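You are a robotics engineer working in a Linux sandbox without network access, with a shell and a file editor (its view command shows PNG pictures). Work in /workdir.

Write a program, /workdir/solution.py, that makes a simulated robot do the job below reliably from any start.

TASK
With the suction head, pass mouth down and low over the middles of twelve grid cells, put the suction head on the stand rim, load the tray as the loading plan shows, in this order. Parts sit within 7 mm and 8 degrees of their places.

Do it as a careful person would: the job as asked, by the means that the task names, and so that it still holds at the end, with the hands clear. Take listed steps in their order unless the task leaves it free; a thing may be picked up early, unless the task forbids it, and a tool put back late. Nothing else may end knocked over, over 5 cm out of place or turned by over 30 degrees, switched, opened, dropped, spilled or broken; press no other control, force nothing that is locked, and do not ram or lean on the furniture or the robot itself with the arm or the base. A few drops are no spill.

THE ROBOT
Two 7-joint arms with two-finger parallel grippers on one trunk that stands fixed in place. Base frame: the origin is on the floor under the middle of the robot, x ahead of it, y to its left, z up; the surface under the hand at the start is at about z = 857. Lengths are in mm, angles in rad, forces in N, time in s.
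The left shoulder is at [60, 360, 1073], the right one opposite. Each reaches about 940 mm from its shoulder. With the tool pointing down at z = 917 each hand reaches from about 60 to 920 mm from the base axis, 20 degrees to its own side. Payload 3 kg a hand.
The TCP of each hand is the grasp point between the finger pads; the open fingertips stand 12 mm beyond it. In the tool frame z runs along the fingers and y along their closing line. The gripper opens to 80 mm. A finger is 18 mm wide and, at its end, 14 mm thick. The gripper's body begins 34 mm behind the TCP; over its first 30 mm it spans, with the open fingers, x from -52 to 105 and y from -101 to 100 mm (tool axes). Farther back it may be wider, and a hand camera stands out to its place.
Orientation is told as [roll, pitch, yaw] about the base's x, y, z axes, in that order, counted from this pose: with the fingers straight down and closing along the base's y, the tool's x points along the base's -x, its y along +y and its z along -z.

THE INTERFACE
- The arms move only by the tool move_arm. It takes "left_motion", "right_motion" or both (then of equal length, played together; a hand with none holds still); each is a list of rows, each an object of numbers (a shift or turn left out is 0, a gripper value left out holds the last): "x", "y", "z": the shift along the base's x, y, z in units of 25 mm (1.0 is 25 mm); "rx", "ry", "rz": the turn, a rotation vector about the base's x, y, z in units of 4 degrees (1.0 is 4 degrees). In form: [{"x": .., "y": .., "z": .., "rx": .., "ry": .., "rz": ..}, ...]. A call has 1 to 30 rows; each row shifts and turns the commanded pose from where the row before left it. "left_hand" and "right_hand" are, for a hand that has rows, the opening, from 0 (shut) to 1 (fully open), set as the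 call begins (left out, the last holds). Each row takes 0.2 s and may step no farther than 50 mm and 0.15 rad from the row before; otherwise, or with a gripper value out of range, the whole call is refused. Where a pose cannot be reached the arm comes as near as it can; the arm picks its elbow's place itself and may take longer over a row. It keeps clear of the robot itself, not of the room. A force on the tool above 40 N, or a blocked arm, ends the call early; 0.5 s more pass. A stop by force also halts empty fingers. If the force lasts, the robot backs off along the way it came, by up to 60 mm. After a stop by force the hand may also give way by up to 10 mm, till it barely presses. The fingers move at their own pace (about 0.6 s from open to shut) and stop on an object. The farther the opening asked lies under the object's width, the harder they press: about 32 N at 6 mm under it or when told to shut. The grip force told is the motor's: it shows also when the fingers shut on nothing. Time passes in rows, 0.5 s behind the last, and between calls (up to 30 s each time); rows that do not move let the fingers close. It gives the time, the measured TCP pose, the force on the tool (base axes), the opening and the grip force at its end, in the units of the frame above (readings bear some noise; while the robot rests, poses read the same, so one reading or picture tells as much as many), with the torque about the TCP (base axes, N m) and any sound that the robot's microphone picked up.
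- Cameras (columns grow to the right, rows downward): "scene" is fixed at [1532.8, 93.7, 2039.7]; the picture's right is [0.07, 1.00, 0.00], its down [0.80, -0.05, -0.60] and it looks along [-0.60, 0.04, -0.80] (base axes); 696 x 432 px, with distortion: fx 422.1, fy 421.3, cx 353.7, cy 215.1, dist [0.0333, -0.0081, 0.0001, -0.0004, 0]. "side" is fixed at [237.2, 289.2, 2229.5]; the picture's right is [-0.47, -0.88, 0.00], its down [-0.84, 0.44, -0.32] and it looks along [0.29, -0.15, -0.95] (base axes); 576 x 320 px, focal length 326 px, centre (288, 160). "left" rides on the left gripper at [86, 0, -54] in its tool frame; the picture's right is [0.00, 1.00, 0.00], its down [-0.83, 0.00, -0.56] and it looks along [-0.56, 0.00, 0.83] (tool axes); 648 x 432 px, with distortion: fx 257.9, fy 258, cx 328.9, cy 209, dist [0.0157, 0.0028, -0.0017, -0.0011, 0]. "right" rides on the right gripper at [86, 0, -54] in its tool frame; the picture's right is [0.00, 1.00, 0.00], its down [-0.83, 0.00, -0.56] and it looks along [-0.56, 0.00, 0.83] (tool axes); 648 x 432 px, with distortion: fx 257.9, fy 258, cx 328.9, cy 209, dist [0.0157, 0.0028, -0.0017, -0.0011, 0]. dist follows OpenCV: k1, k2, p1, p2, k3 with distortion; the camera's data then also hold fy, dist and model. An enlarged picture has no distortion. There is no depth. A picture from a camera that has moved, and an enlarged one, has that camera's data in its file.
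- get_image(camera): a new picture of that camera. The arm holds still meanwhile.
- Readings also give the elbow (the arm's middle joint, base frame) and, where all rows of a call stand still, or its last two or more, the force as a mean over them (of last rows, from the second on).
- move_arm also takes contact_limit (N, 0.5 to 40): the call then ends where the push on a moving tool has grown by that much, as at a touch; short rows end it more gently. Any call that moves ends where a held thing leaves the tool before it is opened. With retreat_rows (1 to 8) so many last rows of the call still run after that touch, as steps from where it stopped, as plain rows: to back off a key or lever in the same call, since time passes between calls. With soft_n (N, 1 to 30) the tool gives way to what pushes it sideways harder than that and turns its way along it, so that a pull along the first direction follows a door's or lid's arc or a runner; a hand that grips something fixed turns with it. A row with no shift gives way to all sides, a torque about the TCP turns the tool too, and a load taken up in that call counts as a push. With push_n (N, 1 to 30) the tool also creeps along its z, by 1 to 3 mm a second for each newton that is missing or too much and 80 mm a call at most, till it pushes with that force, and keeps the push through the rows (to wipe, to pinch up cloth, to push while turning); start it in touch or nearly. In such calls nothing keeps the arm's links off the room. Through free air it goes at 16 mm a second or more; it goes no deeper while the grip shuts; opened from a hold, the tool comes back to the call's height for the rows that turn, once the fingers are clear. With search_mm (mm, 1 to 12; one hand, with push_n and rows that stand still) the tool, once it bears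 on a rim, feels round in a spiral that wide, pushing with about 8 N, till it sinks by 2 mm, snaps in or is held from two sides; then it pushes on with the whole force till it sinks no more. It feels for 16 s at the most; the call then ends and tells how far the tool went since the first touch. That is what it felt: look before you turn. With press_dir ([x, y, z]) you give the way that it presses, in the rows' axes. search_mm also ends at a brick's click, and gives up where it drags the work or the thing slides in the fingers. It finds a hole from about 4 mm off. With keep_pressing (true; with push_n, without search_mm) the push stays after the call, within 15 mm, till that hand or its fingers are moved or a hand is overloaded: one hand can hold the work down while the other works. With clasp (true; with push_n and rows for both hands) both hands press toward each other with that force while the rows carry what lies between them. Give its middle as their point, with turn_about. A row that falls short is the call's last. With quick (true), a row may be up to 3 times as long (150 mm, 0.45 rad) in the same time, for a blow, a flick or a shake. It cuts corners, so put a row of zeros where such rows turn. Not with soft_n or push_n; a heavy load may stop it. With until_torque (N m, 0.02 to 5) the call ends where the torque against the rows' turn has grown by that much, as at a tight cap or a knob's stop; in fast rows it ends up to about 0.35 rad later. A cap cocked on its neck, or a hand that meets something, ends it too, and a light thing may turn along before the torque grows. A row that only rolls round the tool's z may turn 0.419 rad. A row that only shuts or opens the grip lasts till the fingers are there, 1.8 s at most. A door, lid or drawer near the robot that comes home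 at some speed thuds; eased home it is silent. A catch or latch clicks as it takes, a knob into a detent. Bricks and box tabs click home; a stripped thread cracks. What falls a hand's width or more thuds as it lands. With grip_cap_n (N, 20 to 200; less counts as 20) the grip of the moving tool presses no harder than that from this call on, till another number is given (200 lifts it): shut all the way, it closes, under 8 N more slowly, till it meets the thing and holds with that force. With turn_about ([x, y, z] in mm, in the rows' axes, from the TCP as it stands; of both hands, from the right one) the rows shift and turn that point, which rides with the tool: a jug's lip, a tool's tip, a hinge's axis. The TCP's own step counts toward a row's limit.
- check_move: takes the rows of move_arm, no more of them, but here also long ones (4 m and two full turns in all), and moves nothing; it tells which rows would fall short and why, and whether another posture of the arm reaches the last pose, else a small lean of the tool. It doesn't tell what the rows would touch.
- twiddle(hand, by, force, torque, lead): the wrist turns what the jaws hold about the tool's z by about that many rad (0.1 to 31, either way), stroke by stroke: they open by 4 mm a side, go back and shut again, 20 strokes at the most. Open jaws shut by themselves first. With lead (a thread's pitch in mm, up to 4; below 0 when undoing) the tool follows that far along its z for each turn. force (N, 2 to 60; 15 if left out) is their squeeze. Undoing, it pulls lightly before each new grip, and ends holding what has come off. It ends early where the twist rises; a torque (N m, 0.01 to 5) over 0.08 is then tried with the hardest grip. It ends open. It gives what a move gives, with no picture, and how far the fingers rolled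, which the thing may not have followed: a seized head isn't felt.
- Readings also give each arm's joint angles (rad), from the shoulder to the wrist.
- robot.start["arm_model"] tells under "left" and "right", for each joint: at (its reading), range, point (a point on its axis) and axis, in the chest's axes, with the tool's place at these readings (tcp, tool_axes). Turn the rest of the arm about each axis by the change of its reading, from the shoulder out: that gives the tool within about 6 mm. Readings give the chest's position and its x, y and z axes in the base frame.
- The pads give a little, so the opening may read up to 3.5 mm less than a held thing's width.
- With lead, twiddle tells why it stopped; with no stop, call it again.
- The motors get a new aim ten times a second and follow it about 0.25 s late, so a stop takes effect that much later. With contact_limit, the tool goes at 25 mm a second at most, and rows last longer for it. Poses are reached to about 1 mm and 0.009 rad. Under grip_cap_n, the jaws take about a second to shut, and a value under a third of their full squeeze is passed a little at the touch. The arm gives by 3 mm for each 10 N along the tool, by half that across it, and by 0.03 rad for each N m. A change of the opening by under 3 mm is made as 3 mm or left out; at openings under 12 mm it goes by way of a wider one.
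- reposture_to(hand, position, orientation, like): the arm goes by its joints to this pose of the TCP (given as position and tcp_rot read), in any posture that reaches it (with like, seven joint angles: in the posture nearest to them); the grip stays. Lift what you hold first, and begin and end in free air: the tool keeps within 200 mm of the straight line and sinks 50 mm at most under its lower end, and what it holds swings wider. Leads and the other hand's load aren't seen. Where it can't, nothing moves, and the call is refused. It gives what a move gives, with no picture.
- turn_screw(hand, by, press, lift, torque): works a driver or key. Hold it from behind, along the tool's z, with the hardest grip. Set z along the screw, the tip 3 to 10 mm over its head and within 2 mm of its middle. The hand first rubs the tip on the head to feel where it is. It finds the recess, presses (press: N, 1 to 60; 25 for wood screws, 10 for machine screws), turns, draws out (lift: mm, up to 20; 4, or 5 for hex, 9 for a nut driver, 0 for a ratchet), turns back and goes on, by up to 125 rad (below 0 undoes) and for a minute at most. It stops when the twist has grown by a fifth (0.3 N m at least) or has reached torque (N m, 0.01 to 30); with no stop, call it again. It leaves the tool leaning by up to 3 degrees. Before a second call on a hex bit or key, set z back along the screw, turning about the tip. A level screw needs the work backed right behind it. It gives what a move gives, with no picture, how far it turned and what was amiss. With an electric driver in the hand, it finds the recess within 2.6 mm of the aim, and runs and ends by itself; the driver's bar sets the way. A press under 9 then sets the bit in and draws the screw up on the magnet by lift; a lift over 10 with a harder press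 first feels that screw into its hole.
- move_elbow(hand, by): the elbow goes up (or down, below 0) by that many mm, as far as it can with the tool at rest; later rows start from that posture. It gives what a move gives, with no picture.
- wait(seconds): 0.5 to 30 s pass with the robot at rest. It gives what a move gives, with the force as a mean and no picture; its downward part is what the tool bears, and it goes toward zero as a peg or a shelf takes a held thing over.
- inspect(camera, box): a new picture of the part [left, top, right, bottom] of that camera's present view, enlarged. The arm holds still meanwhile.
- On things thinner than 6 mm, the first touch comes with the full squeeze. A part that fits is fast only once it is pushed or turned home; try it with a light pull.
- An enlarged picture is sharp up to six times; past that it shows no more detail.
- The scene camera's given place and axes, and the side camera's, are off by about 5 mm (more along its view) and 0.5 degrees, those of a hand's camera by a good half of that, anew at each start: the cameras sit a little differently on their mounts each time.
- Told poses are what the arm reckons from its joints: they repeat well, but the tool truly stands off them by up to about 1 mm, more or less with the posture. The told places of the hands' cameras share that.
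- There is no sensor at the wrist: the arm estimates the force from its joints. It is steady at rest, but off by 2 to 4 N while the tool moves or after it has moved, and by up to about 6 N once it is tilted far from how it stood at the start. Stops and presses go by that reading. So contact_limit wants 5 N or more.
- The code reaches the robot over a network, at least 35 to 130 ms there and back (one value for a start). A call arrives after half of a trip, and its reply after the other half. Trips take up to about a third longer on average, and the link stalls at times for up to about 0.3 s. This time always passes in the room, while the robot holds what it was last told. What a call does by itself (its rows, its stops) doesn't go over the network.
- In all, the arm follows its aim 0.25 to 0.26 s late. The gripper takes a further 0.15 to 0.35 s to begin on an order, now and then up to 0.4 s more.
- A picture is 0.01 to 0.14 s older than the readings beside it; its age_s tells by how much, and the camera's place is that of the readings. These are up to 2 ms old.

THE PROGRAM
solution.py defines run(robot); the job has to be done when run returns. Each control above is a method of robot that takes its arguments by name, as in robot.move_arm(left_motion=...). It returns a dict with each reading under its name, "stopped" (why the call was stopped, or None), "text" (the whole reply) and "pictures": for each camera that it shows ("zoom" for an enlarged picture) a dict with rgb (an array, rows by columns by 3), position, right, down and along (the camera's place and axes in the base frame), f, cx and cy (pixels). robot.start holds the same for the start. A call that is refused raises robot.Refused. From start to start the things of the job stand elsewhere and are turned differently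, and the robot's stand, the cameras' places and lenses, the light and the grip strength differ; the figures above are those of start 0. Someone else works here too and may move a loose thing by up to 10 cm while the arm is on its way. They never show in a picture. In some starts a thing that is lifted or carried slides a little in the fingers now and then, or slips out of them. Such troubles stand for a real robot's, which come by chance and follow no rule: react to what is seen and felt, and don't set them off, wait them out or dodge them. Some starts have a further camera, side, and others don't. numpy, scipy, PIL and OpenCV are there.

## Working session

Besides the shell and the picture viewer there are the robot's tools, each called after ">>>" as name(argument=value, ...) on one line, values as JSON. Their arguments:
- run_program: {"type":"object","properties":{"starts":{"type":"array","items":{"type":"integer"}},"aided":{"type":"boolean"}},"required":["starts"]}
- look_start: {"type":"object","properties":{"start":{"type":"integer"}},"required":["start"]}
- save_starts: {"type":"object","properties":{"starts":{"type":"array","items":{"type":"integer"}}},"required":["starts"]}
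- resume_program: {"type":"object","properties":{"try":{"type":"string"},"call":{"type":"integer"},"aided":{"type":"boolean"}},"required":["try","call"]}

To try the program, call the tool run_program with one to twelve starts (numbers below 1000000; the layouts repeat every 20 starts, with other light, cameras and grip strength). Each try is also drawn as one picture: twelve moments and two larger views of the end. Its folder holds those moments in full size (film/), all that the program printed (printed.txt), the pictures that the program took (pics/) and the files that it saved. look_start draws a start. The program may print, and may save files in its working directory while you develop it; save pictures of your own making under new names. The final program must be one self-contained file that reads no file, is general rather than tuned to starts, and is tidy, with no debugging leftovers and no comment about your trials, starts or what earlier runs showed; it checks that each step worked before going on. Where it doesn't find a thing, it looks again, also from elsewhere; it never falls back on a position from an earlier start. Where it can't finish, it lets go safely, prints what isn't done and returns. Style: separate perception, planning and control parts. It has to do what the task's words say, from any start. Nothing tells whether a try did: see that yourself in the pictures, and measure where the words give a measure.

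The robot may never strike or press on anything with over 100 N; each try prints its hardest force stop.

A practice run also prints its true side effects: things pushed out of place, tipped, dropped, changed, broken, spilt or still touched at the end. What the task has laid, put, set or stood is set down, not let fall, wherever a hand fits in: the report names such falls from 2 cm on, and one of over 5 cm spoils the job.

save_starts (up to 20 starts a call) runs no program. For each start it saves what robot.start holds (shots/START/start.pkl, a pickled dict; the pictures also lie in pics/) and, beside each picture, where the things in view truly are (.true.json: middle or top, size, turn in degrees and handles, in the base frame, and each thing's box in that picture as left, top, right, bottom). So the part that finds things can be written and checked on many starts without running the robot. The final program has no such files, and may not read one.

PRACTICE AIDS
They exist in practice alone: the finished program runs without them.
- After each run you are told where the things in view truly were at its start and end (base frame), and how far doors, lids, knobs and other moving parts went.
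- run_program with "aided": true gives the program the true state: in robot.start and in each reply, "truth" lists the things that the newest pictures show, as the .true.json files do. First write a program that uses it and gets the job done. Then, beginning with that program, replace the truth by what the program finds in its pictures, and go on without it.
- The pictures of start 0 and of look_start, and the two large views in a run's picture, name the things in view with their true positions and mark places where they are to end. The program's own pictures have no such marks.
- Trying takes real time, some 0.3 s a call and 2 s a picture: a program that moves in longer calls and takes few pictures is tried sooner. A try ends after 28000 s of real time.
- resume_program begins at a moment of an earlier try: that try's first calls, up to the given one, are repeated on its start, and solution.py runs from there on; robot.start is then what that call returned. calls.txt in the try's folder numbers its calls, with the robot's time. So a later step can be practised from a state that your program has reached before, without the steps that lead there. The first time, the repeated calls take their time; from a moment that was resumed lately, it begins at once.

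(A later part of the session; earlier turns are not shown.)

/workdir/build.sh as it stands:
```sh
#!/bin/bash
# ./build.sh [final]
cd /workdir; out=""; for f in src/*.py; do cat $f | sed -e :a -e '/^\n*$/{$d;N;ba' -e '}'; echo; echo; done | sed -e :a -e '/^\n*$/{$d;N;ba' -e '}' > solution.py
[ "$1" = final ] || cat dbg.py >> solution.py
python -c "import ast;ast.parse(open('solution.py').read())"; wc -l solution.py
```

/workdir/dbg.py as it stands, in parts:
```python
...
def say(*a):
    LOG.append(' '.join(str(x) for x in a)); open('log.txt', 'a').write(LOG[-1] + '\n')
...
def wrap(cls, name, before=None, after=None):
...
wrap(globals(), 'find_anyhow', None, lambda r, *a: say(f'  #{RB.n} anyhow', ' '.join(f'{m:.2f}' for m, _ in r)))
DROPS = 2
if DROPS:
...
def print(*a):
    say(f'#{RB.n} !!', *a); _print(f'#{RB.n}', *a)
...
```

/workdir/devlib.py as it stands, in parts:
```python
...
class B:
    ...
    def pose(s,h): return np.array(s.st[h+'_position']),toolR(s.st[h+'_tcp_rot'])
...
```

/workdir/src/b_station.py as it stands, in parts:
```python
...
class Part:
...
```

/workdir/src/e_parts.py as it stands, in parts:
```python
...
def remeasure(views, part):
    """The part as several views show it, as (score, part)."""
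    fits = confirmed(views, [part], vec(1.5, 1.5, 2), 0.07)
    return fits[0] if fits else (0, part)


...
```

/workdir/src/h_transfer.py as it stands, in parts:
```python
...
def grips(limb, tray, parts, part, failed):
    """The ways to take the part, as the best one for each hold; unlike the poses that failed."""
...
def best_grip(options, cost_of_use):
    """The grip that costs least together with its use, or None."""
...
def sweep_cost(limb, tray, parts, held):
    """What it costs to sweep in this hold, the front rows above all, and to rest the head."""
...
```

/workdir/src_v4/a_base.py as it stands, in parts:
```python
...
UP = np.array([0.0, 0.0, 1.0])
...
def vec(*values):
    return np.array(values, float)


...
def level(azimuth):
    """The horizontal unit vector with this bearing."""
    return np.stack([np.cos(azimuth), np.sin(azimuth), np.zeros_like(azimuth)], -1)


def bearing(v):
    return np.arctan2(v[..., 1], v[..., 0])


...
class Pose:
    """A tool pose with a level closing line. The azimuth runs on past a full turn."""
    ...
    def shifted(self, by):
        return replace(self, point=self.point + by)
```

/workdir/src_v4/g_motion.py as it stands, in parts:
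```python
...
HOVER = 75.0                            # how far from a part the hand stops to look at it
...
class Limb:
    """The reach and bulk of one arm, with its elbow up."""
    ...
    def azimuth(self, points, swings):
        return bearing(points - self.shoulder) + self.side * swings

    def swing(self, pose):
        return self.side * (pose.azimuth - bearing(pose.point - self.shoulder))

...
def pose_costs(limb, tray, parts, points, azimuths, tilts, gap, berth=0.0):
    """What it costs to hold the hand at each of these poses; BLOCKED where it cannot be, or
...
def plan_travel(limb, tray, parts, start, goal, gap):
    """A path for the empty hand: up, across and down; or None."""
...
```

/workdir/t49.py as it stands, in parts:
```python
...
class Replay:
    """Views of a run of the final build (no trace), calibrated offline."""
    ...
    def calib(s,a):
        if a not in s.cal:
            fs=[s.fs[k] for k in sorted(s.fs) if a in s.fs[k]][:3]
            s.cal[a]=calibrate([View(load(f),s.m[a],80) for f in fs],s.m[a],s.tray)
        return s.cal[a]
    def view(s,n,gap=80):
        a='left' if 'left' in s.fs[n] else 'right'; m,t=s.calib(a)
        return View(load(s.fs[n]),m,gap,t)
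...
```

```bash
cd /workdir; cat src/h_transfer.py src/i_arm.py; awk 'length>120' solution.py | head
```

```text
# =============================================================================
# Planning: grips, places and routes for a held part
# =============================================================================

TILTS = np.arange(-0.7, 1.01, 0.05)
EASY_HOLD = 0.5             # the tool's tilt to a part at which the camera sees it best
SWEEP_HEIGHT, SWEEP_COUNT = 8.0, 12


@dataclass
class Grip:
    cost: float
    pose: Pose
    way_out: np.ndarray
    opening: float
    held: Part              # the part as it will sit in the tool frame


@dataclass
class Placing:
    cost: float
    spot: np.ndarray
    pose: Pose


def hold_of(held):
    """The tool's tilt at which the held part is upright."""
    return np.arctan2(held.axis[0], -held.axis[2])


def endwise(held):
    """Whether the held part has its two ends on the pads."""
    return abs(held.axis[1]) > 0.7


def span(held):
    """The held part's width between the pads."""
    return held.shape.height if endwise(held) else held.shape.grip_width


def hang(held, tilt):
    """How far the held part reaches below the tool point."""
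    return -held.in_room(np.zeros(3), tool_axes(0, tilt)).bottom


def holding(held, spots, azimuths, tilt):
    """The tool points at which the held part rests with its foot on these spots."""
    return spots - (tool_axes(azimuths, tilt) @ held.foot) * vec(1, 1, 0) + hang(held, tilt) * UP


def release_gap(held):
    return min(span(held) + 14, FULL_GAP)


def place_costs(limb, tray, parts, held, spots, tilt):
    """Costs and azimuths, by spot and swing, of holding the part just over these spots."""
    azimuths = limb.azimuth(spots[:, None], SWINGS)
    points = holding(held, spots[:, None], azimuths, tilt)
    points[..., 2] = np.maximum(points[..., 2], tray.centre[2] + 19)
    return pose_costs(limb, tray, parts, points, azimuths, tilt, release_gap(held), berth=20), azimuths


def plan_placing(limb, tray, parts, held, spots, tilt=None):
    """The best way to put the part on one of the spots, the earlier preferred: upright, or,
    with a tilt given, as it lies then and with its top towards the shoulder."""
    if not len(spots) or (endwise(held) and tilt is None):
        return Placing(BLOCKED, None, None)
    lying, tilt = tilt is not None, hold_of(held) if tilt is None else tilt
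    costs, azimuths = place_costs(limb, tray, parts, held, spots, tilt)
    costs += np.arange(len(spots))[:, None]
    if lying:
        costs += 20 * dot(tool_axes(azimuths, tilt) @ held.axis, unit(spots - limb.shoulder)[:, None]) + 20
    best = np.unravel_index(costs.argmin(), costs.shape)
    spot, azimuth = spots[best[0]], azimuths[best]
    return Placing(costs[best], spot, Pose(holding(held, spot, azimuth, tilt), azimuth, tilt))


def grips(limb, tray, parts, part, failed):
    """The ways to take the part, as the best one for each hold; unlike the poses that failed."""
    shape, best = part.shape, {}
    lying = part.lean > 1.0
    ends = [part] + [Part(part.kind, part.foot, -part.axis)] * int(lying and shape.reversible)
    manners = [(end, False, *room) for end in ends for room in ((34 if lying else 20, 0), (11, 4))]
    manners += [(part, True, 18, 6)] * int(lying and shape is not HEAD)
    swings, tilts = lattice(SWINGS, TILTS).T
    for end, by_ends, spare, surcharge in manners:
        width = shape.height if by_ends else shape.grip_width
        opening = min(width + spare, FULL_GAP)
        centre = end.middle if by_ends else end.top - (7 if lying else shape.grip_depth) * end.axis
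        azimuths = limb.azimuth(centre, swings)
        axes = tool_axes(azimuths, tilts)
        along = end.axis @ axes                                  # the part's axis in the tool frame
        holds = tilts if by_ends else np.arctan2(along[:, 0], -along[:, 2])
        skews = length(along[:, ::2]) if by_ends else abs(along[:, 1])
        lead = 0 if lying else np.maximum(12 * np.sin(holds) - 9 * np.cos(holds), 0)[:, None]
        points = centre - lead * unit(np.cross(end.axis, axes[..., 1]))
        fingers = np.r_[finger_tips(opening), finger_tips(width)]
        tips = tray.local(points[:, None] + fingers @ np.swapaxes(axes, 1, 2))
        floor = np.maximum(ground(tips, 2), part.bottom - tray.centre[2])
        raised = np.maximum(floor + 1.5 - tips[..., 2], 0).max(1)
        points[:, 2] += raised
        costs = surcharge + 3 * abs(holds - EASY_HOLD) + (30 if lying else 8) * skews + raised
        for pose in failed:
            unlike = (length(points - pose.point) / 25) ** 2 + (length(axes - pose.axes) ** 2).sum(1) / 0.3
            costs += 15 * np.exp(-unlike)
        usable = np.flatnonzero((skews < (spare / 60 if lying else 0.25)) & (abs(holds) < 1.8) & (raised < 9.5))
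        ways = way_out(limb, tray, points[usable], axes[usable])
        approach = [points[usable] + share * HOVER * ways for share in (0, 0.5, 1)]
        costs[usable] += np.max([pose_costs(limb, tray, parts, stage, azimuths[usable], tilts[usable], opening)
                                 for stage in approach], 0)
        drawn = at_height(part.middle, part.bottom + shape.radius) + ways[:, None] * vec(0.3, 0.6, 1)[:, None] * HOVER
        costs[usable] += BLOCKED * (ways[:, 2] < 1) * (np.min(clearance(tray, parts, drawn, shape.radius)[:2], 0) < 0)
        for k, way in zip(usable, ways):
            key = by_ends, round(holds[k] / 0.05)
            if costs[k] < (best[key].cost if key in best else BLOCKED):
                held = squeezed(end.in_tool(points[k], axes[k]))
                best[key] = Grip(costs[k], Pose(points[k], azimuths[k], tilts[k]), way, opening, held)
    return sorted(best.values(), key=lambda grip: grip.cost)


def squeezed(held):
    """The part in the tool frame once the pads have centred and squared it."""
    if endwise(held):
        axis = vec(0, np.sign(held.axis[1]), 0)
        return Part(held.kind, held.middle * vec(1, 0, 1) + held.shape.height / 2 * axis, axis)
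    return Part(held.kind, held.top * vec(1, 0, 1), unit(held.axis * vec(1, 0, 1)))


def best_grip(options, cost_of_use):
    """The grip that costs least together with its use, or None."""
    best, least = None, BLOCKED
    for grip in options:
        if grip.cost < least and (cost := grip.cost + cost_of_use(grip)) < least:
            best, least = replace(grip, cost=cost), cost
    return best


def spare_spots(tray, parts):
    """Free spots on the bare bench, those midway between the arms first."""
    spots = tray.world(lattice(np.linspace(*SPARE_AREA[1::-1], 2), np.arange(*SPARE_AREA[2:], 65), (BENCH,)))
    spots = [spot for spot in spots if all(length((spot - part.middle)[:2]) > 110 for part in parts)]
    return np.array(sorted(spots, key=lambda spot: abs(spot[1]) - spot[0])[:8]).reshape(-1, 3)


def rim_spots(tray, parts):
    """Free spots on the stand's rim, from the head's resting place towards the robot."""
    spots = tray.world(HEAD_REST - np.outer(np.arange(0, 200, 20), (1, 0, 0)))
    return np.array([spot for spot in spots if all(length(spot - part.foot) > 75 for part in parts)]).reshape(-1, 3)


def plan_sweep(limb, tray, parts, held):
    """The cells that the held head can pass over, in a winding line from the front, with
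    the azimuth for each."""
    cells = sorted(CELLS, key=lambda cell: (cell[0], cell[1] * (-1) ** (cell[0] + 1)))
    costs, azimuths = place_costs(limb, tray, parts, held, tray.middles(cells) + SWEEP_HEIGHT * UP, hold_of(held))
    return [(cell, row[cost.argmin()]) for cell, cost, row in zip(cells, costs, azimuths) if cost.min() < BLOCKED]


def sweep_cost(limb, tray, parts, held):
    """What it costs to sweep in this hold, the front rows above all, and to rest the head."""
    cells = [cell for cell, _ in plan_sweep(limb, tray, parts, held)]
    if len(cells) < SWEEP_COUNT:
        return BLOCKED
    missed = len(set(CELLS[:SWEEP_COUNT]) - set(cells))
    return 10 * missed + plan_placing(limb, tray, parts, held, rim_spots(tray, parts)).cost


def carry_height(tray, parts, points, radius):
    """How high the bottom of a carried part has to be over these points."""
    height = ground(tray.local(points), radius + 10)
    height = tray.centre[2] + np.where(height < BENCH, height, CARRIER) + 11
    for part in parts:
        ends = np.linspace(part.top, part.foot, 3)
        near = length((points[..., None, :] - ends)[..., :2]).min(-1) < radius + part.shape.radius + 9
        top = ends[:, 2].max() + part.shape.radius * np.sin(part.lean) + 4 * (part.shape is HEAD)
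        height = np.where(near, np.maximum(height, top + 11), height)
    return height


def plan_route(limb, tray, parts, radius, start, goal, step=12.0):
    """Points for the bottom of a carried part: low, round what stands about, and over firm ground."""
    xs, ys = np.arange(*STATION_AREA[:2], step), np.arange(*STATION_AREA[2:], step)
    local = lattice(xs, ys, (0,)).reshape(len(xs), len(ys), 3)
    points = tray.world(local)
    firm = sum(inside(local, area, -1) for area in BENCH_AREAS + RIM_AREAS) > 0
    risk = np.select([firm, inside(local, GRID_AREA), inside(local, PLATE_AREA), inside(local, WELL_AREA)],
                     [0.0, 3.0, 0.5, 2.0], 12.0)
    climb = np.maximum(carry_height(tray, parts, points, radius + 8) - tray.centre[2] - CARRIER - 11, 0)
    out = length((points - limb.shoulder)[..., :2])
    farthest = max(length((np.array([start, goal]) - limb.shoulder)[:, :2]).max(), 800)
    costs = 1 + blurred(risk, 2.5) + blurred(climb, 0.8) / 4 + 50 * ((out > farthest + 3) | (out < 330))
    for box in FURNITURE:
        distance = distance_from(box[:4], local[..., :2])
        costs += 50 * (distance < radius + 8) * (box[4] < 150) + 6 * np.exp(-distance / 45)
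    ends = [np.unravel_index(length((points - end)[..., :2]).argmin(), costs.shape) for end in (start, goal)]
    route = smoothed(np.r_[[start], points[tuple(cheapest_path(costs, *ends)[1:-1].T)], [goal]], 1.2)
    needed = carry_height(tray, parts, route, radius)
    way = np.r_[0, np.cumsum(length(np.diff(route[:, :2], axis=0)))]
    route[:, 2] = (needed - 0.5 * np.maximum(abs(way[:, None] - way) - 2 * step, 0)).max(1)
    return route


def plan_carry(limb, tray, parts, held, start, goal):
    """A path that takes the held part to just above the goal. The hand changes its tilt at
    the first place where it can, with the part lifted so that it may swing."""
    swings = max(abs(pose.tilt - hold_of(held)) for pose in (start, goal)) > 0.3
    route = plan_route(limb, tray, parts, held.shape.height if swings else held.shape.radius, start.point, goal.point)
    for rise, share in product((0, 30, 80), (0, 1, 0.5, 0.25, 0.75) if swings else (0,)):
        split = round(share * (len(route) - 1))
        before, after = (np.c_[points + (hang(held, tilt) + rise) * UP, np.full(len(points), tilt)]
                         for points, tilt in ((route[:split + 1], start.tilt), (route[split:], goal.tilt)))
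        before[0, 2] = max(before[0, 2], start.point[2])
        turning = np.array([before[-1], after[0]])
        turning[:, 2] = max(turning[:, 2].max(), swings * (route[split, 2] + held.shape.height + 10))
        end = np.r_[route[-1] + hang(held, goal.tilt) * UP, goal.tilt]
        track = evenly(np.r_[[np.r_[start.point, start.tilt]], before, turning, after, [end]], 12)
        path = steer(limb, tray, parts, track, start, goal, span(held))
        if path is not None:
            return path
    raise Trouble(f"no clear way for the {held.kind}")
# =============================================================================
# Control: one arm
# =============================================================================

class Dropped(Exception):
    """The held part has left the fingers; part tells where it last was."""

    def __init__(self, arm, part):
        super().__init__(f"the {part.kind} slipped out")
        self.arm, self.part = arm, part


class Arm:
    ROW_TURN = 0.12

    def __init__(self, robot, name):
        self.robot, self.name = robot, name
        start = robot.start
        shoulder = start["chest position"] + start["arm_model"][name]["point"][0] @ np.array(start["chest axes"])
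        self.limb = Limb(1 if name == "left" else -1, shoulder)
        self.mount = np.zeros(6)
        self.tray = None             # where this arm's own readings put the tray
        self.held = None             # the held part, in the tool frame
        self.bias = np.zeros(3)      # from the told tool point to the one in the camera's data
        self.note(start, self.limb.side * np.pi)

    def note(self, reading, azimuth):
        self.reading = reading
        self.gap = reading[f"{self.name}_finger_gap"]
        axes = Rotation.from_euler("xyz", reading[f"{self.name}_tcp_rot"]).as_matrix() * vec(-1, 1, -1)
        self.set_pose(reading[f"{self.name}_position"] + self.bias, axes, azimuth)

    def set_pose(self, point, axes, near_azimuth):
        turned = bearing(np.cross(UP, axes[:, 1])) - near_azimuth
        azimuth = near_azimuth + (turned + np.pi) % (2 * np.pi) - np.pi
        self.axes = axes
        self.pose = Pose(point, azimuth, np.arctan2(axes[:, 2] @ level(azimuth), -axes[2, 2]))

    def view_of(self, picture):
        view = View(picture, self.mount, self.gap, self.tray)
        self.bias = self.bias + view.tool_point - self.pose.point
        self.set_pose(view.tool_point, view.tool_axes, self.pose.azimuth)
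        return view

    def look(self):
        return self.view_of(self.robot.get_image(camera=self.name)["pictures"][self.name])

    def look_closer(self, view, points):
        """An enlarged picture of the part of the view that shows these points."""
        pixels = view.project(points)
        size = vec(*view.rgb.shape[1::-1])
        half = size * np.clip(((np.ptp(pixels, axis=0) + 16) / size).max(), 1 / 6, 1) / 2
        middle = np.clip((pixels.min(0) + pixels.max(0)) / 2, half, size - half)
        box = [int(edge) for edge in np.r_[middle - half, middle + half]]
        return self.view_of(self.robot.inspect(camera=self.name, box=box)["pictures"]["zoom"])

    def send(self, rows, azimuth, **options):
        """Plays rows; tells whether they ran to their end."""
        reply = self.robot.move_arm(**{f"{self.name}_motion": rows}, **options)
        self.note(reply, azimuth)
        if self.held and ("left the tool" in str(reply["stopped"]) or self.gap < span(self.held) - 7):
            lost, self.held = self.held, None
            raise Dropped(self, lost.in_room(self.pose.point, self.axes))
        return not reply["stopped"]

    def follow(self, path, step=45.0, **options):
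        """Follows rows of (x, y, z, tilt, azimuth) at step mm a row, easing in and out."""
        path = np.r_[[np.r_[self.pose.point, self.pose.tilt, self.pose.azimuth]], path]
        moves = np.diff(path, axis=0)
        way = np.r_[0, np.cumsum(np.maximum(length(moves[:, :3]) / step, length(moves[:, 3:]) / self.ROW_TURN) + 1e-6)]
        cuts = np.linspace(0, way[-1], int(way[-1] / 22) + 2)
        for begin, end in zip(cuts, cuts[1:]):
            count = int(end - begin) + 3
            pace = np.minimum(np.minimum(np.arange(count), np.arange(count)[::-1]) * 0.4 + 0.3, 1)
            stations = interpolate(begin + (end - begin) * np.cumsum(pace) / pace.sum(), way, path)
            points = np.r_[[self.pose.point], stations[:, :3]]
            axes = np.r_[[self.axes], tool_axes(stations[:, 4], stations[:, 3])]
            turns = Rotation.from_matrix(axes[1:] @ np.swapaxes(axes[:-1], 1, 2)).as_rotvec(degrees=True)
            rows = [dict(zip(("x", "y", "z", "rx", "ry", "rz"), row))
                    for row in np.c_[np.diff(points, axis=0) / 25, turns / 4].tolist()]
            if not self.send(rows + [{}] * (2 if end == cuts[-1] else 0), stations[:, 4].mean(), **options):
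                return False
            if length(self.pose.point - points[-1]) > 12:
                return False
        return True

    def go(self, pose, step=45.0, **options):
        return self.follow([np.r_[pose.point, pose.tilt, pose.azimuth]], step, **options)

    def run_path(self, path, step=45.0):
        """Follows a path through free air; tells whether it got to its end."""
        if not self.follow(path, step):
            return False
        return length(self.pose.point - path[-1, :3]) < 2.5 or self.follow(path[-1:], step)

    @property
    def blocked(self):
        return "blocked" in str(self.reading["stopped"])

    @property
    def twisted(self):
        """Whether the elbow or the wrist has wandered so far round that a joint may come to its limit."""
        angles = self.reading[f"{self.name}_joint angles"]
        return abs(angles[2]) > 0.95 or abs(angles[4]) > 1.55

    def untwist(self, pose):
        """Goes to the pose by the joints, in a posture with the elbow up."""
        angles = Rotation.from_matrix(pose.axes * vec(-1, 1, -1)).as_euler("xyz")
        with suppress(self.robot.Refused):
            self.note(self.robot.reposture_to(hand=self.name, position=(pose.point - self.bias).tolist(),
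                                              orientation=angles.tolist(), like=self.limb.easy_joints(pose).tolist()),
                      pose.azimuth)

    def open_to(self, gap):
        self.held = None
        self.send([{}] * 4, self.pose.azimuth, **{f"{self.name}_hand": float(min(gap / FULL_GAP, 1))})

    def shut(self):
        self.send([{}] * 6, self.pose.azimuth, **{f"{self.name}_hand": 0.0})
```

```bash
cd /workdir; ./build.sh final; cp solution.py solution_v5.py; rm -rf src_v5; cp -r src src_v5; grep -c "development\|DROPS" solution.py
```

```text
2034 solution.py
0
```

>>> run_program(starts=[22000,23003,24004,25013,26014,27015])

```text
start 22000: the program ran to its end; ended at 837 s after 358 calls; force stops 0; side effects: none; picture: runs/029_start22000/film.png
truly, at the start (base frame, mm): suction head middle [755.0, -151.0, 890.0], turned 169.0 degrees; steel cell grid middle [802.0, 101.0, 817.0], turned -90.0 degrees; stand rim top [850.0, -172.0, 860.0], turned -90.0 degrees; aluminium blank middle [800.0, 479.0, 900.0], turned 169.0 degrees; aluminium blank middle [667.0, 438.0, 900.0], turned -84.0 degrees; aluminium blank middle [574.0, 679.0, 900.0], turned 132.0 degrees; aluminium blank middle [464.0, 435.0, 900.0], turned -41.0 degrees; aluminium blank middle [854.0, 549.0, 900.0], turned -76.0 degrees; aluminium blank middle [494.0, 614.0, 903.0], turned 13.0 degrees; brass blank middle [677.0, 666.0, 900.0], turned 61.0 degrees; brass blank middle [824.0, 682.0, 900.0], turned -18.0 degrees; machined bush middle [544.0, -639.0, 902.0], turned -83.0 degrees; machined bush middle [432.0, -558.0, 899.0], turned 163.0 degrees; machined bush middle [402.0, -661.0, 899.0], turned 58.0 degrees; square cover plate middle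 [522.0, -285.0, 871.0], turned -89.0 degrees; vent button middle [755.0, -151.0, 922.0], slid to -0.0 (shut 0.0, open 3.0)
truly, at the end (base frame, mm): suction head middle [850.0, -174.0, 890.0], turned 165.0 degrees; steel cell grid middle [802.0, 101.0, 817.0], turned -90.0 degrees; stand rim top [850.0, -172.0, 860.0], turned -90.0 degrees; aluminium blank middle [771.0, 68.0, 825.0], turned 120.0 degrees; aluminium blank middle [772.0, 3.0, 825.0], turned -118.0 degrees; aluminium blank middle [637.0, 69.0, 825.0], turned 55.0 degrees; aluminium blank middle [705.0, 4.0, 825.0], turned 177.0 degrees; aluminium blank middle [704.0, 69.0, 825.0], turned -131.0 degrees; aluminium blank middle [636.0, 4.0, 825.0], turned -49.0 degrees; brass blank middle [703.0, 132.0, 825.0], turned 78.0 degrees; brass blank middle [638.0, 133.0, 825.0], turned -34.0 degrees; machined bush middle [833.0, 4.0, 824.0], turned -27.0 degrees; machined bush middle [834.0, 69.0, 824.0], turned -57.0 degrees; machined bush middle [900.0, 5.0, 824.0], turned 150.0 degrees; square cover plate middle [477.0, 614.0, 871.0], turned -117.0 degrees; red-ringed short bush middle [611.0, -631.0, 902.0], turned -83.0 degrees
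truly, parts that move: vent button slides from 0 (shut) to 3 (open) mm: -0 at the start, -0 to -0 on the way, -0 at the end; sliding carrier plate slides from 0 (shut) to 240 (open) mm: 0 at the start, 0 to 0 on the way, 0 at the end; gauge carriage slides from 0 (shut) to 85 (open) mm: 0 at the start, 0 to 0 on the way, 0 at the end; gauge power key slides from 0 (shut) to 2 (open) mm: -0 at the start, -0 to -0 on the way, -0 at the end; abrasive disc turns from 0 (shut) to 360 (open) degrees: 0 at the start, 0 to 0 on the way, 0 at the end; gauge plunger slides from 0 (shut) to 25 (open) mm: -0 at the start, -0 to -0 on the way, -0 at the end
the bush is not where it was
done

start 23003: the program ran to its end; ended at 829 s after 347 calls; force stops 0; side effects: none; picture: runs/029_start23003/film.png
truly, at the start (base frame, mm): suction head middle [789.0, -189.0, 890.0], turned -104.0 degrees; steel cell grid middle [802.0, 52.0, 817.0], turned -90.0 degrees; stand rim top [850.0, -222.0, 860.0], turned -90.0 degrees; aluminium blank middle [594.0, 594.0, 900.0], turned 108.0 degrees; aluminium blank middle [827.0, 450.0, 900.0], turned -123.0 degrees; aluminium blank middle [534.0, 454.0, 903.0], turned 136.0 degrees; aluminium blank middle [898.0, 484.0, 900.0], turned 151.0 degrees; aluminium blank middle [825.0, 562.0, 900.0], turned -77.0 degrees; aluminium blank middle [754.0, 387.0, 900.0], turned -174.0 degrees; brass blank middle [711.0, 654.0, 900.0], turned 22.0 degrees; brass blank middle [805.0, 636.0, 900.0], turned -142.0 degrees; machined bush middle [438.0, -558.0, 899.0], turned 40.0 degrees; machined bush middle [515.0, -626.0, 902.0], turned -88.0 degrees; machined bush middle [529.0, -553.0, 899.0], turned 38.0 degrees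; square cover plate middle [491.0, 432.0, 871.0], turned -96.0 degrees; square cover plate middle [517.0, 535.0, 871.0], turned -93.0 degrees
truly, at the end (base frame, mm): suction head middle [849.0, -224.0, 890.0], turned -108.0 degrees; steel cell grid middle [802.0, 52.0, 817.0], turned -90.0 degrees; stand rim top [850.0, -222.0, 860.0], turned -90.0 degrees; aluminium blank middle [636.0, 18.0, 825.0], turned 37.0 degrees; aluminium blank middle [772.0, 19.0, 825.0], turned -173.0 degrees; aluminium blank middle [704.0, -47.0, 825.0], turned 104.0 degrees; aluminium blank middle [704.0, 18.0, 825.0], turned 114.0 degrees; aluminium blank middle [637.0, -46.0, 825.0], turned -127.0 degrees; aluminium blank middle [772.0, -46.0, 825.0], turned 153.0 degrees; brass blank middle [636.0, 81.0, 825.0], turned -56.0 degrees; brass blank middle [705.0, 81.0, 825.0], turned 122.0 degrees; machined bush middle [833.0, 19.0, 824.0], turned -175.0 degrees; machined bush middle [901.0, -47.0, 824.0], turned 3.0 degrees; machined bush middle [834.0, -46.0, 824.0], turned 172.0 degrees; square cover plate middle [517.0, 535.0, 871.0], turned -93.0 degrees; red-ringed short bush middle [585.0, -688.0, 902.0], turned -88.0 degrees
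truly, parts that move: vent button slides from 0 (shut) to 3 (open) mm: -0 at the start, -0 to -0 on the way, -0 at the end; sliding carrier plate slides from 0 (shut) to 240 (open) mm: 0 at the start, 0 to 0 on the way, 0 at the end; gauge carriage slides from 0 (shut) to 85 (open) mm: 0 at the start, 0 to 0 on the way, 0 at the end; gauge power key slides from 0 (shut) to 2 (open) mm: -0 at the start, -0 to -0 on the way, -0 at the end; gauge plunger slides from 0 (shut) to 25 (open) mm: -0 at the start, -0 to -0 on the way, -0 at the end; abrasive disc turns from 0 (shut) to 360 (open) degrees: 0 at the start, 0 to 0 on the way, 0 at the end
the bush is not where it was
done

start 24004: the program ran to its end; ended at 220 s after 66 calls; force stops 0; side effects: none; picture: runs/029_start24004/film.png
truly, at the start (base frame, mm): suction head middle [793.0, -19.0, 870.0], turned 171.0 degrees; steel cell grid middle [802.0, 151.0, 817.0], turned -90.0 degrees; stand rim top [850.0, -122.0, 860.0], turned -90.0 degrees; aluminium blank middle [471.0, 625.0, 903.0], turned 101.0 degrees; aluminium blank middle [814.0, 681.0, 900.0], turned 53.0 degrees; aluminium blank middle [717.0, 480.0, 900.0], turned -121.0 degrees; aluminium blank middle [837.0, 578.0, 900.0], turned -128.0 degrees; aluminium blank middle [462.0, 503.0, 903.0], turned -162.0 degrees; aluminium blank middle [670.0, 707.0, 900.0], turned -99.0 degrees; brass blank middle [586.0, 490.0, 900.0], turned 151.0 degrees; brass blank middle [787.0, 493.0, 900.0], turned 90.0 degrees; machined bush middle [348.0, -479.0, 899.0], turned -46.0 degrees; machined bush middle [563.0, -497.0, 902.0], turned -96.0 degrees; machined bush middle [444.0, -516.0, 899.0], turned -132.0 degrees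; square cover plate middle [466.0, 512.0, 871.0], turned -59.0 degrees; square cover plate middle [522.0, -235.0, 871.0], turned -89.0 degrees
truly, at the end (base frame, mm): suction head middle [793.0, -19.0, 870.0], turned 171.0 degrees; steel cell grid middle [802.0, 151.0, 817.0], turned -90.0 degrees; stand rim top [850.0, -122.0, 860.0], turned -90.0 degrees; aluminium blank middle [471.0, 625.0, 903.0], turned 101.0 degrees; aluminium blank middle [814.0, 681.0, 900.0], turned 53.0 degrees; aluminium blank middle [717.0, 480.0, 900.0], turned -121.0 degrees; aluminium blank middle [837.0, 578.0, 900.0], turned -128.0 degrees; aluminium blank middle [462.0, 503.0, 903.0], turned -162.0 degrees; aluminium blank middle [670.0, 707.0, 900.0], turned -99.0 degrees; brass blank middle [586.0, 490.0, 900.0], turned 151.0 degrees; brass blank middle [787.0, 493.0, 900.0], turned 90.0 degrees; machined bush middle [348.0, -479.0, 899.0], turned -46.0 degrees; machined bush middle [563.0, -497.0, 902.0], turned -96.0 degrees; machined bush middle [444.0, -516.0, 899.0], turned -132.0 degrees; square cover plate middle [484.0, 624.0, 871.0], turned -89.0 degrees; square cover plate middle [466.0, 512.0, 871.0], turned -59.0 degrees
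truly, parts that move: vent button slides from 0 (shut) to 3 (open) mm: -0 at the start, -0 to -0 on the way, -0 at the end; gauge carriage slides from 0 (shut) to 85 (open) mm: 0 at the start, 0 to 0 on the way, 0 at the end; gauge power key slides from 0 (shut) to 2 (open) mm: -0 at the start, -0 to -0 on the way, -0 at the end; gauge plunger slides from 0 (shut) to 25 (open) mm: -0 at the start, -0 to -0 on the way, -0 at the end; abrasive disc turns from 0 (shut) to 360 (open) degrees: 0 at the start, 0 to 0 on the way, 0 at the end; sliding carrier plate slides from 0 (shut) to 240 (open) mm: 0 at the start, 0 to 0 on the way, 0 at the end
no clear way to the suction head
no clear way to the suction head
no clear way to the suction head
no clear way to the suction head
no clear way to the suction head
no clear way to the suction head
no clear way to the suction head
no clear way to the suction head
no clear way to the suction head
no clear way to the suction head
no clear way to the suction head
no clear way to the suction head
no clear way to the suction head
no clear way to the suction head
no clear way to the suction head
no clear way to the suction head
no clear way to the suction head
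no clear way to the suction head
no clear way to the suction head
no clear way to the suction head
no clear way to the suction head
no clear way to the suction head
no clear way to the suction head
no clear way to the suction head
no clear way to the suction head
no clear way to the suction head
no clear way to the suction head
no clear way to the suction head
no clear way to the suction head
no clear way to the suction head
no clear way to the suction head
no clear way to the suction head
not done: passing the suction head over 12 cells; putting the suction head on the rim; brass blank in row 1, column 2; aluminium blank in row 1, column 3; aluminium blank in row 1, column 4; brass blank in row 2, column 2; aluminium blank in row 2, column 3; aluminium blank in row 2, column 4; aluminium blank in row 3, column 3; aluminium blank in row 3, column 4; bush in row 4, column 3; bush in row 4, column 4; bush in row 5, column 4

start 25013: the program ran to its end; ended at 1059 s after 441 calls; force stops 0; side effects: none; picture: runs/029_start25013/film.png
truly, at the start (base frame, mm): suction head middle [707.0, -242.0, 890.0], turned 157.0 degrees; steel cell grid middle [802.0, 2.0, 817.0], turned -90.0 degrees; stand rim top [850.0, -272.0, 860.0], turned -90.0 degrees; aluminium blank middle [532.0, 416.0, 903.0], turned -101.0 degrees; aluminium blank middle [498.0, 363.0, 903.0], turned 76.0 degrees; aluminium blank middle [779.0, 589.0, 900.0], turned -121.0 degrees; aluminium blank middle [492.0, 511.0, 903.0], turned -44.0 degrees; aluminium blank middle [847.0, 505.0, 900.0], turned -147.0 degrees; aluminium blank middle [584.0, 563.0, 900.0], turned 172.0 degrees; brass blank middle [666.0, 549.0, 900.0], turned 164.0 degrees; brass blank middle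 [850.0, 394.0, 900.0], turned -173.0 degrees; machined bush middle [330.0, -653.0, 899.0], turned 20.0 degrees; machined bush middle [434.0, -634.0, 899.0], turned 112.0 degrees; machined bush middle [512.0, -606.0, 899.0], turned -101.0 degrees; square cover plate middle [503.0, 380.0, 871.0], turned -97.0 degrees; vent button middle [707.0, -242.0, 922.0], slid to -0.0 (shut 0.0, open 3.0)
truly, at the end (base frame, mm): suction head middle [851.0, -274.0, 890.0], turned -156.0 degrees; steel cell grid middle [803.0, 0.0, 817.0], turned -90.0 degrees; stand rim top [850.0, -272.0, 860.0], turned -90.0 degrees; aluminium blank middle [771.0, -32.0, 825.0], turned 136.0 degrees; aluminium blank middle [771.0, -96.0, 825.0], turned 37.0 degrees; aluminium blank middle [704.0, -96.0, 825.0], turned 158.0 degrees; aluminium blank middle [637.0, -96.0, 825.0], turned 178.0 degrees; aluminium blank middle [704.0, -32.0, 825.0], turned 146.0 degrees; aluminium blank middle [637.0, -31.0, 825.0], turned 106.0 degrees; brass blank middle [638.0, 29.0, 825.0], turned -108.0 degrees; brass blank middle [703.0, 31.0, 825.0], turned 141.0 degrees; machined bush middle [833.0, -31.0, 824.0], turned -164.0 degrees; machined bush middle [833.0, -96.0, 824.0], turned -117.0 degrees; machined bush middle [901.0, -96.0, 824.0], turned -9.0 degrees; square cover plate middle [463.0, 512.0, 871.0], turned -116.0 degrees; gauge carriage middle [723.0, 718.0, 1031.0], slid to 0.0 (shut 0.0, open 85.0)
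truly, parts that move: vent button slides from 0 (shut) to 3 (open) mm: -0 at the start, -0 to -0 on the way, -0 at the end; sliding carrier plate slides from 0 (shut) to 240 (open) mm: 0 at the start, 0 to 0 on the way, 0 at the end; gauge carriage slides from 0 (shut) to 85 (open) mm: 0 at the start, 0 to 0 on the way, 0 at the end; gauge plunger slides from 0 (shut) to 25 (open) mm: -0 at the start, -0 to -0 on the way, -0 at the end; gauge power key slides from 0 (shut) to 2 (open) mm: -0 at the start, -0 to -0 on the way, -0 at the end; abrasive disc turns from 0 (shut) to 360 (open) degrees: 0 at the start, 0 to 0 on the way, 0 at the end
the suction head is not where it was
the aluminium blank slipped out
the brass blank slipped out
done

start 26014: the program ran to its end; ended at 762 s after 328 calls; force stops 0; side effects: none; picture: runs/029_start26014/film.png
truly, at the start (base frame, mm): suction head middle [761.0, -175.0, 890.0], turned -77.0 degrees; steel cell grid middle [802.0, 101.0, 817.0], turned -90.0 degrees; stand rim top [850.0, -172.0, 860.0], turned -90.0 degrees; aluminium blank middle [496.0, 576.0, 902.0], turned 77.0 degrees; aluminium blank middle [832.0, 501.0, 900.0], turned 9.0 degrees; aluminium blank middle [816.0, 579.0, 900.0], turned 92.0 degrees; aluminium blank middle [710.0, 443.0, 900.0], turned -130.0 degrees; aluminium blank middle [765.0, 660.0, 900.0], turned 176.0 degrees; aluminium blank middle [514.0, 477.0, 903.0], turned -80.0 degrees; brass blank middle [838.0, 657.0, 900.0], turned 54.0 degrees; brass blank middle [577.0, 663.0, 900.0], turned -100.0 degrees; machined bush middle [421.0, -506.0, 899.0], turned 163.0 degrees; machined bush middle [455.0, -614.0, 899.0], turned 112.0 degrees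; machined bush middle [744.0, -555.0, 899.0], turned 98.0 degrees; square cover plate middle [522.0, -285.0, 871.0], turned -89.0 degrees; square cover plate middle [479.0, 617.0, 871.0], turned -74.0 degrees
truly, at the end (base frame, mm): suction head middle [849.0, -173.0, 890.0], turned -79.0 degrees; steel cell grid middle [802.0, 101.0, 817.0], turned -90.0 degrees; stand rim top [850.0, -172.0, 860.0], turned -90.0 degrees; aluminium blank middle [637.0, 4.0, 825.0], turned -55.0 degrees; aluminium blank middle [771.0, 68.0, 825.0], turned -42.0 degrees; aluminium blank middle [703.0, 69.0, 825.0], turned 34.0 degrees; aluminium blank middle [772.0, 4.0, 825.0], turned -163.0 degrees; aluminium blank middle [636.0, 69.0, 825.0], turned 91.0 degrees; aluminium blank middle [703.0, 3.0, 825.0], turned 161.0 degrees; brass blank middle [702.0, 131.0, 825.0], turned 36.0 degrees; brass blank middle [638.0, 133.0, 825.0], turned -89.0 degrees; machined bush middle [834.0, 3.0, 824.0], turned -35.0 degrees; machined bush middle [833.0, 69.0, 824.0], turned -118.0 degrees; machined bush middle [900.0, 4.0, 824.0], turned 137.0 degrees; square cover plate middle [479.0, 617.0, 871.0], turned -74.0 degrees; red-ringed short bush middle [600.0, -623.0, 902.0], turned -90.0 degrees
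truly, parts that move: vent button slides from 0 (shut) to 3 (open) mm: -0 at the start, -0 to -0 on the way, -0 at the end; sliding carrier plate slides from 0 (shut) to 240 (open) mm: 0 at the start, 0 to 0 on the way, 0 at the end; gauge carriage slides from 0 (shut) to 85 (open) mm: 0 at the start, 0 to 0 on the way, 0 at the end; gauge power key slides from 0 (shut) to 2 (open) mm: -0 at the start, -0 to -0 on the way, -0 at the end; gauge plunger slides from 0 (shut) to 25 (open) mm: -0 at the start, -0 to -0 on the way, -0 at the end; abrasive disc turns from 0 (shut) to 360 (open) degrees: 0 at the start, 0 to 0 on the way, 0 at the end
done

start 27015: the program ran to its end; ended at 773 s after 331 calls; force stops 0; side effects: none; picture: runs/029_start27015/film.png
truly, at the start (base frame, mm): suction head middle [687.0, -209.0, 890.0], turned 171.0 degrees; steel cell grid middle [802.0, 51.0, 817.0], turned -90.0 degrees; stand rim top [850.0, -222.0, 860.0], turned -90.0 degrees; aluminium blank middle [812.0, 422.0, 900.0], turned -115.0 degrees; aluminium blank middle [833.0, 607.0, 900.0], turned -147.0 degrees; aluminium blank middle [534.0, 422.0, 903.0], turned 1.0 degrees; aluminium blank middle [810.0, 534.0, 900.0], turned 139.0 degrees; aluminium blank middle [612.0, 393.0, 900.0], turned 65.0 degrees; aluminium blank middle [874.0, 476.0, 900.0], turned 7.0 degrees; brass blank middle [711.0, 609.0, 900.0], turned -157.0 degrees; brass blank middle [533.0, 637.0, 900.0], turned 174.0 degrees; machined bush middle [544.0, -685.0, 902.0], turned -88.0 degrees; machined bush middle [380.0, -563.0, 899.0], turned 92.0 degrees; machined bush middle [461.0, -708.0, 899.0], turned -103.0 degrees; vent button middle [687.0, -209.0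, 922.0], slid to -0.0 (shut 0.0, open 3.0); square cover plate middle [522.0, -335.0, 871.0], turned -89.0 degrees
truly, at the end (base frame, mm): suction head middle [850.0, -225.0, 890.0], turned 168.0 degrees; steel cell grid middle [802.0, 51.0, 817.0], turned -90.0 degrees; stand rim top [850.0, -222.0, 860.0], turned -90.0 degrees; aluminium blank middle [771.0, 18.0, 825.0], turned -163.0 degrees; aluminium blank middle [637.0, 19.0, 825.0], turned 107.0 degrees; aluminium blank middle [704.0, -47.0, 825.0], turned -102.0 degrees; aluminium blank middle [636.0, -46.0, 825.0], turned 90.0 degrees; aluminium blank middle [771.0, -46.0, 825.0], turned 15.0 degrees; aluminium blank middle [704.0, 18.0, 825.0], turned -97.0 degrees; brass blank middle [704.0, 82.0, 825.0], turned 125.0 degrees; brass blank middle [639.0, 82.0, 825.0], turned 101.0 degrees; machined bush middle [901.0, -46.0, 824.0], turned 12.0 degrees; machined bush middle [833.0, -45.0, 824.0], turned -93.0 degrees; machined bush middle [834.0, 19.0, 824.0], turned 16.0 degrees; square cover plate middle [517.0, 535.0, 871.0], turned -93.0 degrees; red-ringed short bush middle [612.0, -683.0, 902.0], turned -88.0 degrees
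truly, parts that move: vent button slides from 0 (shut) to 3 (open) mm: -0 at the start, -0 to -0 on the way, -0 at the end; sliding carrier plate slides from 0 (shut) to 240 (open) mm: 0 at the start, 0 to 0 on the way, 0 at the end; gauge carriage slides from 0 (shut) to 85 (open) mm: 0 at the start, 0 to 0 on the way, 0 at the end; gauge power key slides from 0 (shut) to 2 (open) mm: -0 at the start, -0 to -0 on the way, -0 at the end; gauge plunger slides from 0 (shut) to 25 (open) mm: -0 at the start, -0 to -0 on the way, -0 at the end; abrasive disc turns from 0 (shut) to 360 (open) degrees: 0 at the start, 0 to 0 on the way, 0 at the end
done
```

```bash
cd /workdir; cat t49.py; tail -12 runs/029_start24004/calls.txt | cut -c1-260; ls runs/029_start24004 runs/029_start24004/pics | head -80
```

```text
from dev import *
class Replay:
    """Views of a run of the final build (no trace), calibrated offline."""
    def __init__(s,d):
        s.d=d; s.cal={}
        s.fs={int(f.split('/')[-1].split('_')[0]):f for f in glob.glob(d+'/pics/*.png') if '/000' not in f}
        vs=[]; s.m={}
        for a in ('left','right'):
            p=load(f'{d}/pics/000_{a}.png'); s.m[a]=rough_mount(View(p,np.zeros(6),80)); vs.append(View(p,s.m[a],80))
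        s.tray=find_tray(vs)
    def calib(s,a):
        if a not in s.cal:
            fs=[s.fs[k] for k in sorted(s.fs) if a in s.fs[k]][:3]
            s.cal[a]=calibrate([View(load(f),s.m[a],80) for f in fs],s.m[a],s.tray)
        return s.cal[a]
    def view(s,n,gap=80):
        a='left' if 'left' in s.fs[n] else 'right'; m,t=s.calib(a)
        return View(load(s.fs[n]),m,gap,t)
if __name__=='__main__':
    R=Replay('runs/025_start20016'); m,t=R.calib('left')
    vs=[R.view(n) for n in (322,324,326,328)]
    x,y,_=t.local(vec(700,400,890))
    f=find_parts(vs,'aluminium blank',t,(x-80,x+80,y-80,y+80),np.pi/2,[])
    for s_,p in f: print(round(s_,2),p.top,p.axis)
    p=f[0][1]
    ims=[]
    for h,c in ((316,318),(352,354),(368,370),(384,386),(678,680)):
        v=R.view(h,70); q=refind(v,p); w=R.view(c,70)
        spread=vec(4,4,.3); fit=measure_part([w],q,q,spread,0.012)
        print(h,q.top,scores([v],[q]).round(2),c,(100*scores([w],[q,fit])).round(),fit.top-q.top,refind(w,q) is not None)
        ims.append(crop(w,q,90,3))
    cv2.imwrite('v/a.png',montage(ims[:2]+ims[-1:],3))
55 183.3 s move_arm
56 183.4 s get_image
57 189.3 s move_arm
58 194.1 s move_arm
59 194.1 s get_image
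60 196.7 s move_arm
61 196.7 s get_image
62 199.3 s move_arm
63 199.3 s get_image
64 201.8 s move_arm
65 201.9 s get_image
66 220.0 s move_arm
runs/029_start24004:
calls.txt
film
film.png
pics
printed.txt
solution.py

runs/029_start24004/pics:
000_left.json
000_left.png
000_right.json
000_right.png
000_scene.json
000_scene.png
000_side.json
000_side.png
004_left.json
004_left.png
007_left.json
007_left.png
009_left.json
009_left.png
014_left.json
014_left.png
015_zoom.json
015_zoom.png
018_left.json
018_left.png
020_left.json
020_left.png
023_left.json
023_left.png
025_left.json
025_left.png
028_left.json
028_left.png
030_left.json
030_left.png
036_right.json
036_right.png
038_right.json
038_right.png
041_right.json
041_right.png
045_right.json
045_right.png
047_right.json
047_right.png
050_right.json
050_right.png
052_right.json
052_right.png
054_right.json
054_right.png
057_right.json
057_right.png
060_right.json
060_right.png
062_right.json
062_right.png
064_right.json
064_right.png
066_right.json
066_right.png
069_right.json
069_right.png
071_right.json
071_right.png
075_left.json
075_left.png
077_left.json
077_left.png
079_left.json
079_left.png
081_left.json
081_left.png
```

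View /workdir/runs/029_start24004/film.png

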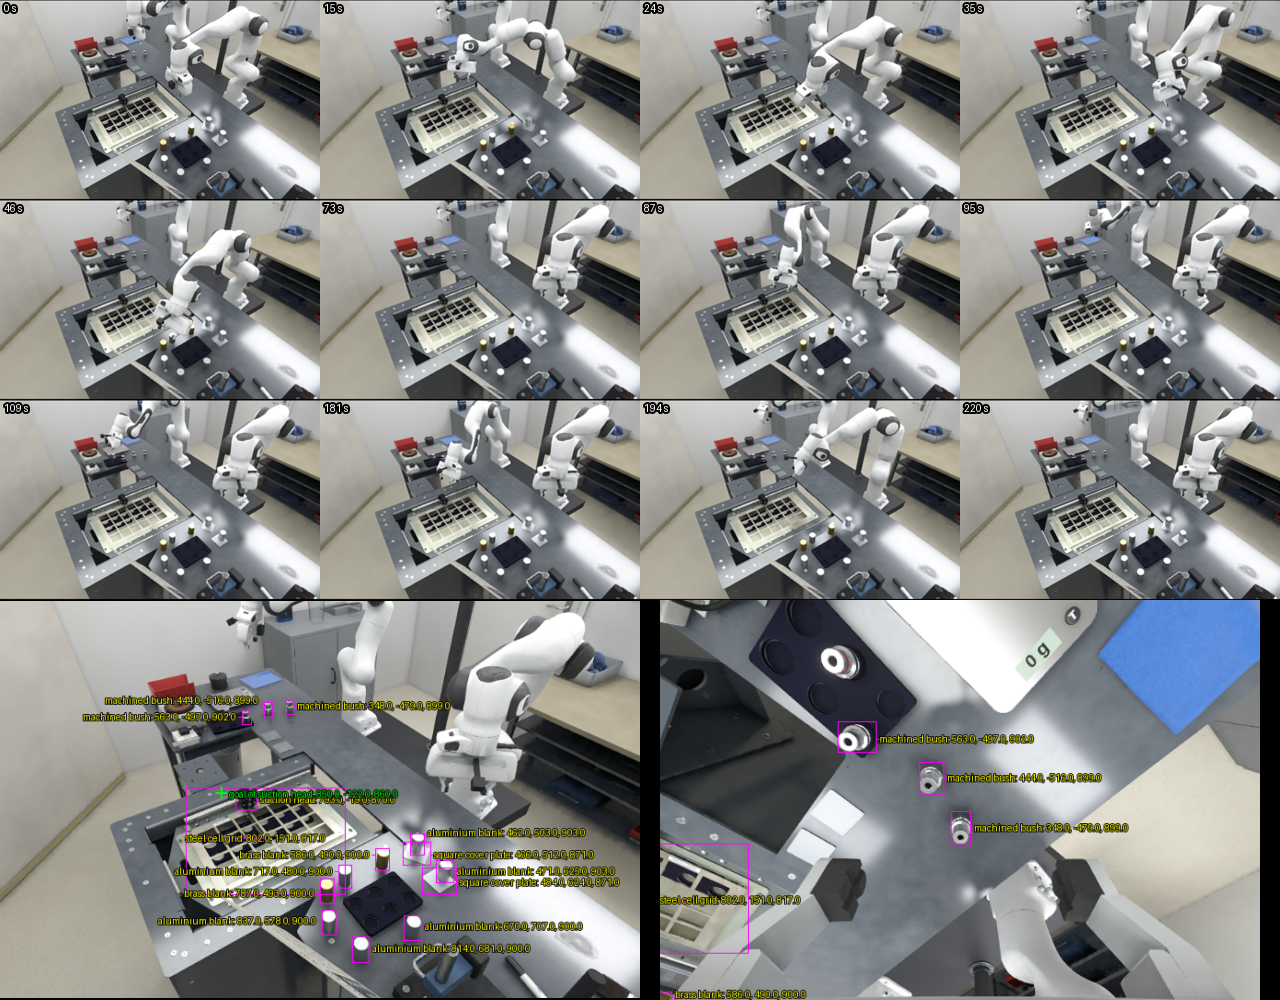

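```bash
cd /workdir; cat > t74.py <<'E'
from t49 import *
R=Replay('runs/029_start24004'); ml,tl=R.calib('left'); mr,tr=R.calib('right'); print(tl.numbers,tr.numbers)
v=R.view(81)
ax=v.tool_axes; az=bearing(np.cross(UP,ax[:,1])); L=Limb(1,vec(60,360,1073)); Rr=Limb(-1,vec(60,-360,1073))
head=remeasure([R.view(n) for n in (69,71)],Part('suction head',vec(793,-19,900),UP)); print(head); head=head[1]
import itertools
for k in (-1,0,1):
    p=Pose(v.tool_point,az+2*np.pi*k,np.arctan2(ax[:,2]@level(az),-ax[2,2]))
    if -0.5<L.swing(p)<4.8: start=p
print(start,L.swing(start))
pt=Rr.shoulder+vec(390,-240,110); park=Pose(pt,Rr.azimuth(pt,1.0),0.15)
for limb,s in ((L,start),(Rr,park)):
    g=best_grip(grips(limb,tr,[],head,[]),lambda g:sweep_cost(limb,tr,[],g.held))
    if g:
        hv=g.pose.shifted(HOVER*g.way_out)
        print(limb.side,g.cost,g.pose,limb.swing(g.pose),plan_travel(limb,tr,[head],s,hv,80) is not None)
        for z in (0,5,10,20,40): print(z,pose_costs(limb,tr,[head],hv.point+z*UP,np.array([hv.azimuth]),np.array([hv.tilt]),80))
E
python t74.py
```

```text
[801.4 149.  840.7  -0.5   0.3   1.3  -0.5   1.3] [803.  150.6 840.3  -0.7   0.3   1.6  -1.1   1.3]
(np.float64(0.0937313365782712), Part(kind='suction head', top=array([792.3, -15.1, 900.5]), axis=array([0. , 0.2, 1. ])))
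Pose(point=array([ 786.3,   63.2, 1079.9]), azimuth=np.float64(-0.3796400178981161), tilt=np.float64(0.5529639525717873)) 0.008283361916879228
1 4.434051442082035 Pose(point=array([791. , -14.8, 897.5]), azimuth=np.float64(-0.5739233998371929), tilt=np.float64(0.8000000000000014)) -0.10016790028400174 True
0 [0.1]
5 [0.1]
10 [0.1]
20 [0.1]
40 [0.1]
-1 11.052178657142859 Pose(point=array([792.2, -15.5, 897.6]), azimuth=np.float64(0.7397384627966301), tilt=np.float64(0.400000000000001)) -0.3 True
0 [0.2]
5 [0.2]
10 [0.2]
20 [0.2]
40 [0.2]
```

```bash
cd /workdir; sed -i 's/^DROPS = 2/DROPS = 0/' dbg.py; python - <<'E'
d=open('dbg.py').read()
d=d.replace("DROPS = 0\n","""FAILS = []
def _trav(r, *a):
    if r is None and len(FAILS) < 20:
        limb, tray, parts, start, goal, gap = a
        FAILS.append((limb.side, limb.shoulder, tray and tray.numbers, [(p.kind, p.top, p.axis) for p in parts], (start.point, start.azimuth, start.tilt), (goal.point, goal.azimuth, goal.tilt), gap))
        say(f'  #{RB.n} NO TRAVEL {start} -> {goal}'); pickle.dump(FAILS, open('fails.pkl', 'wb'))
wrap(globals(), 'plan_travel', None, _trav)
DROPS = 0
""",1)
open('dbg.py','w').write(d)
E
./build.sh
```

```text
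2151 solution.py
```

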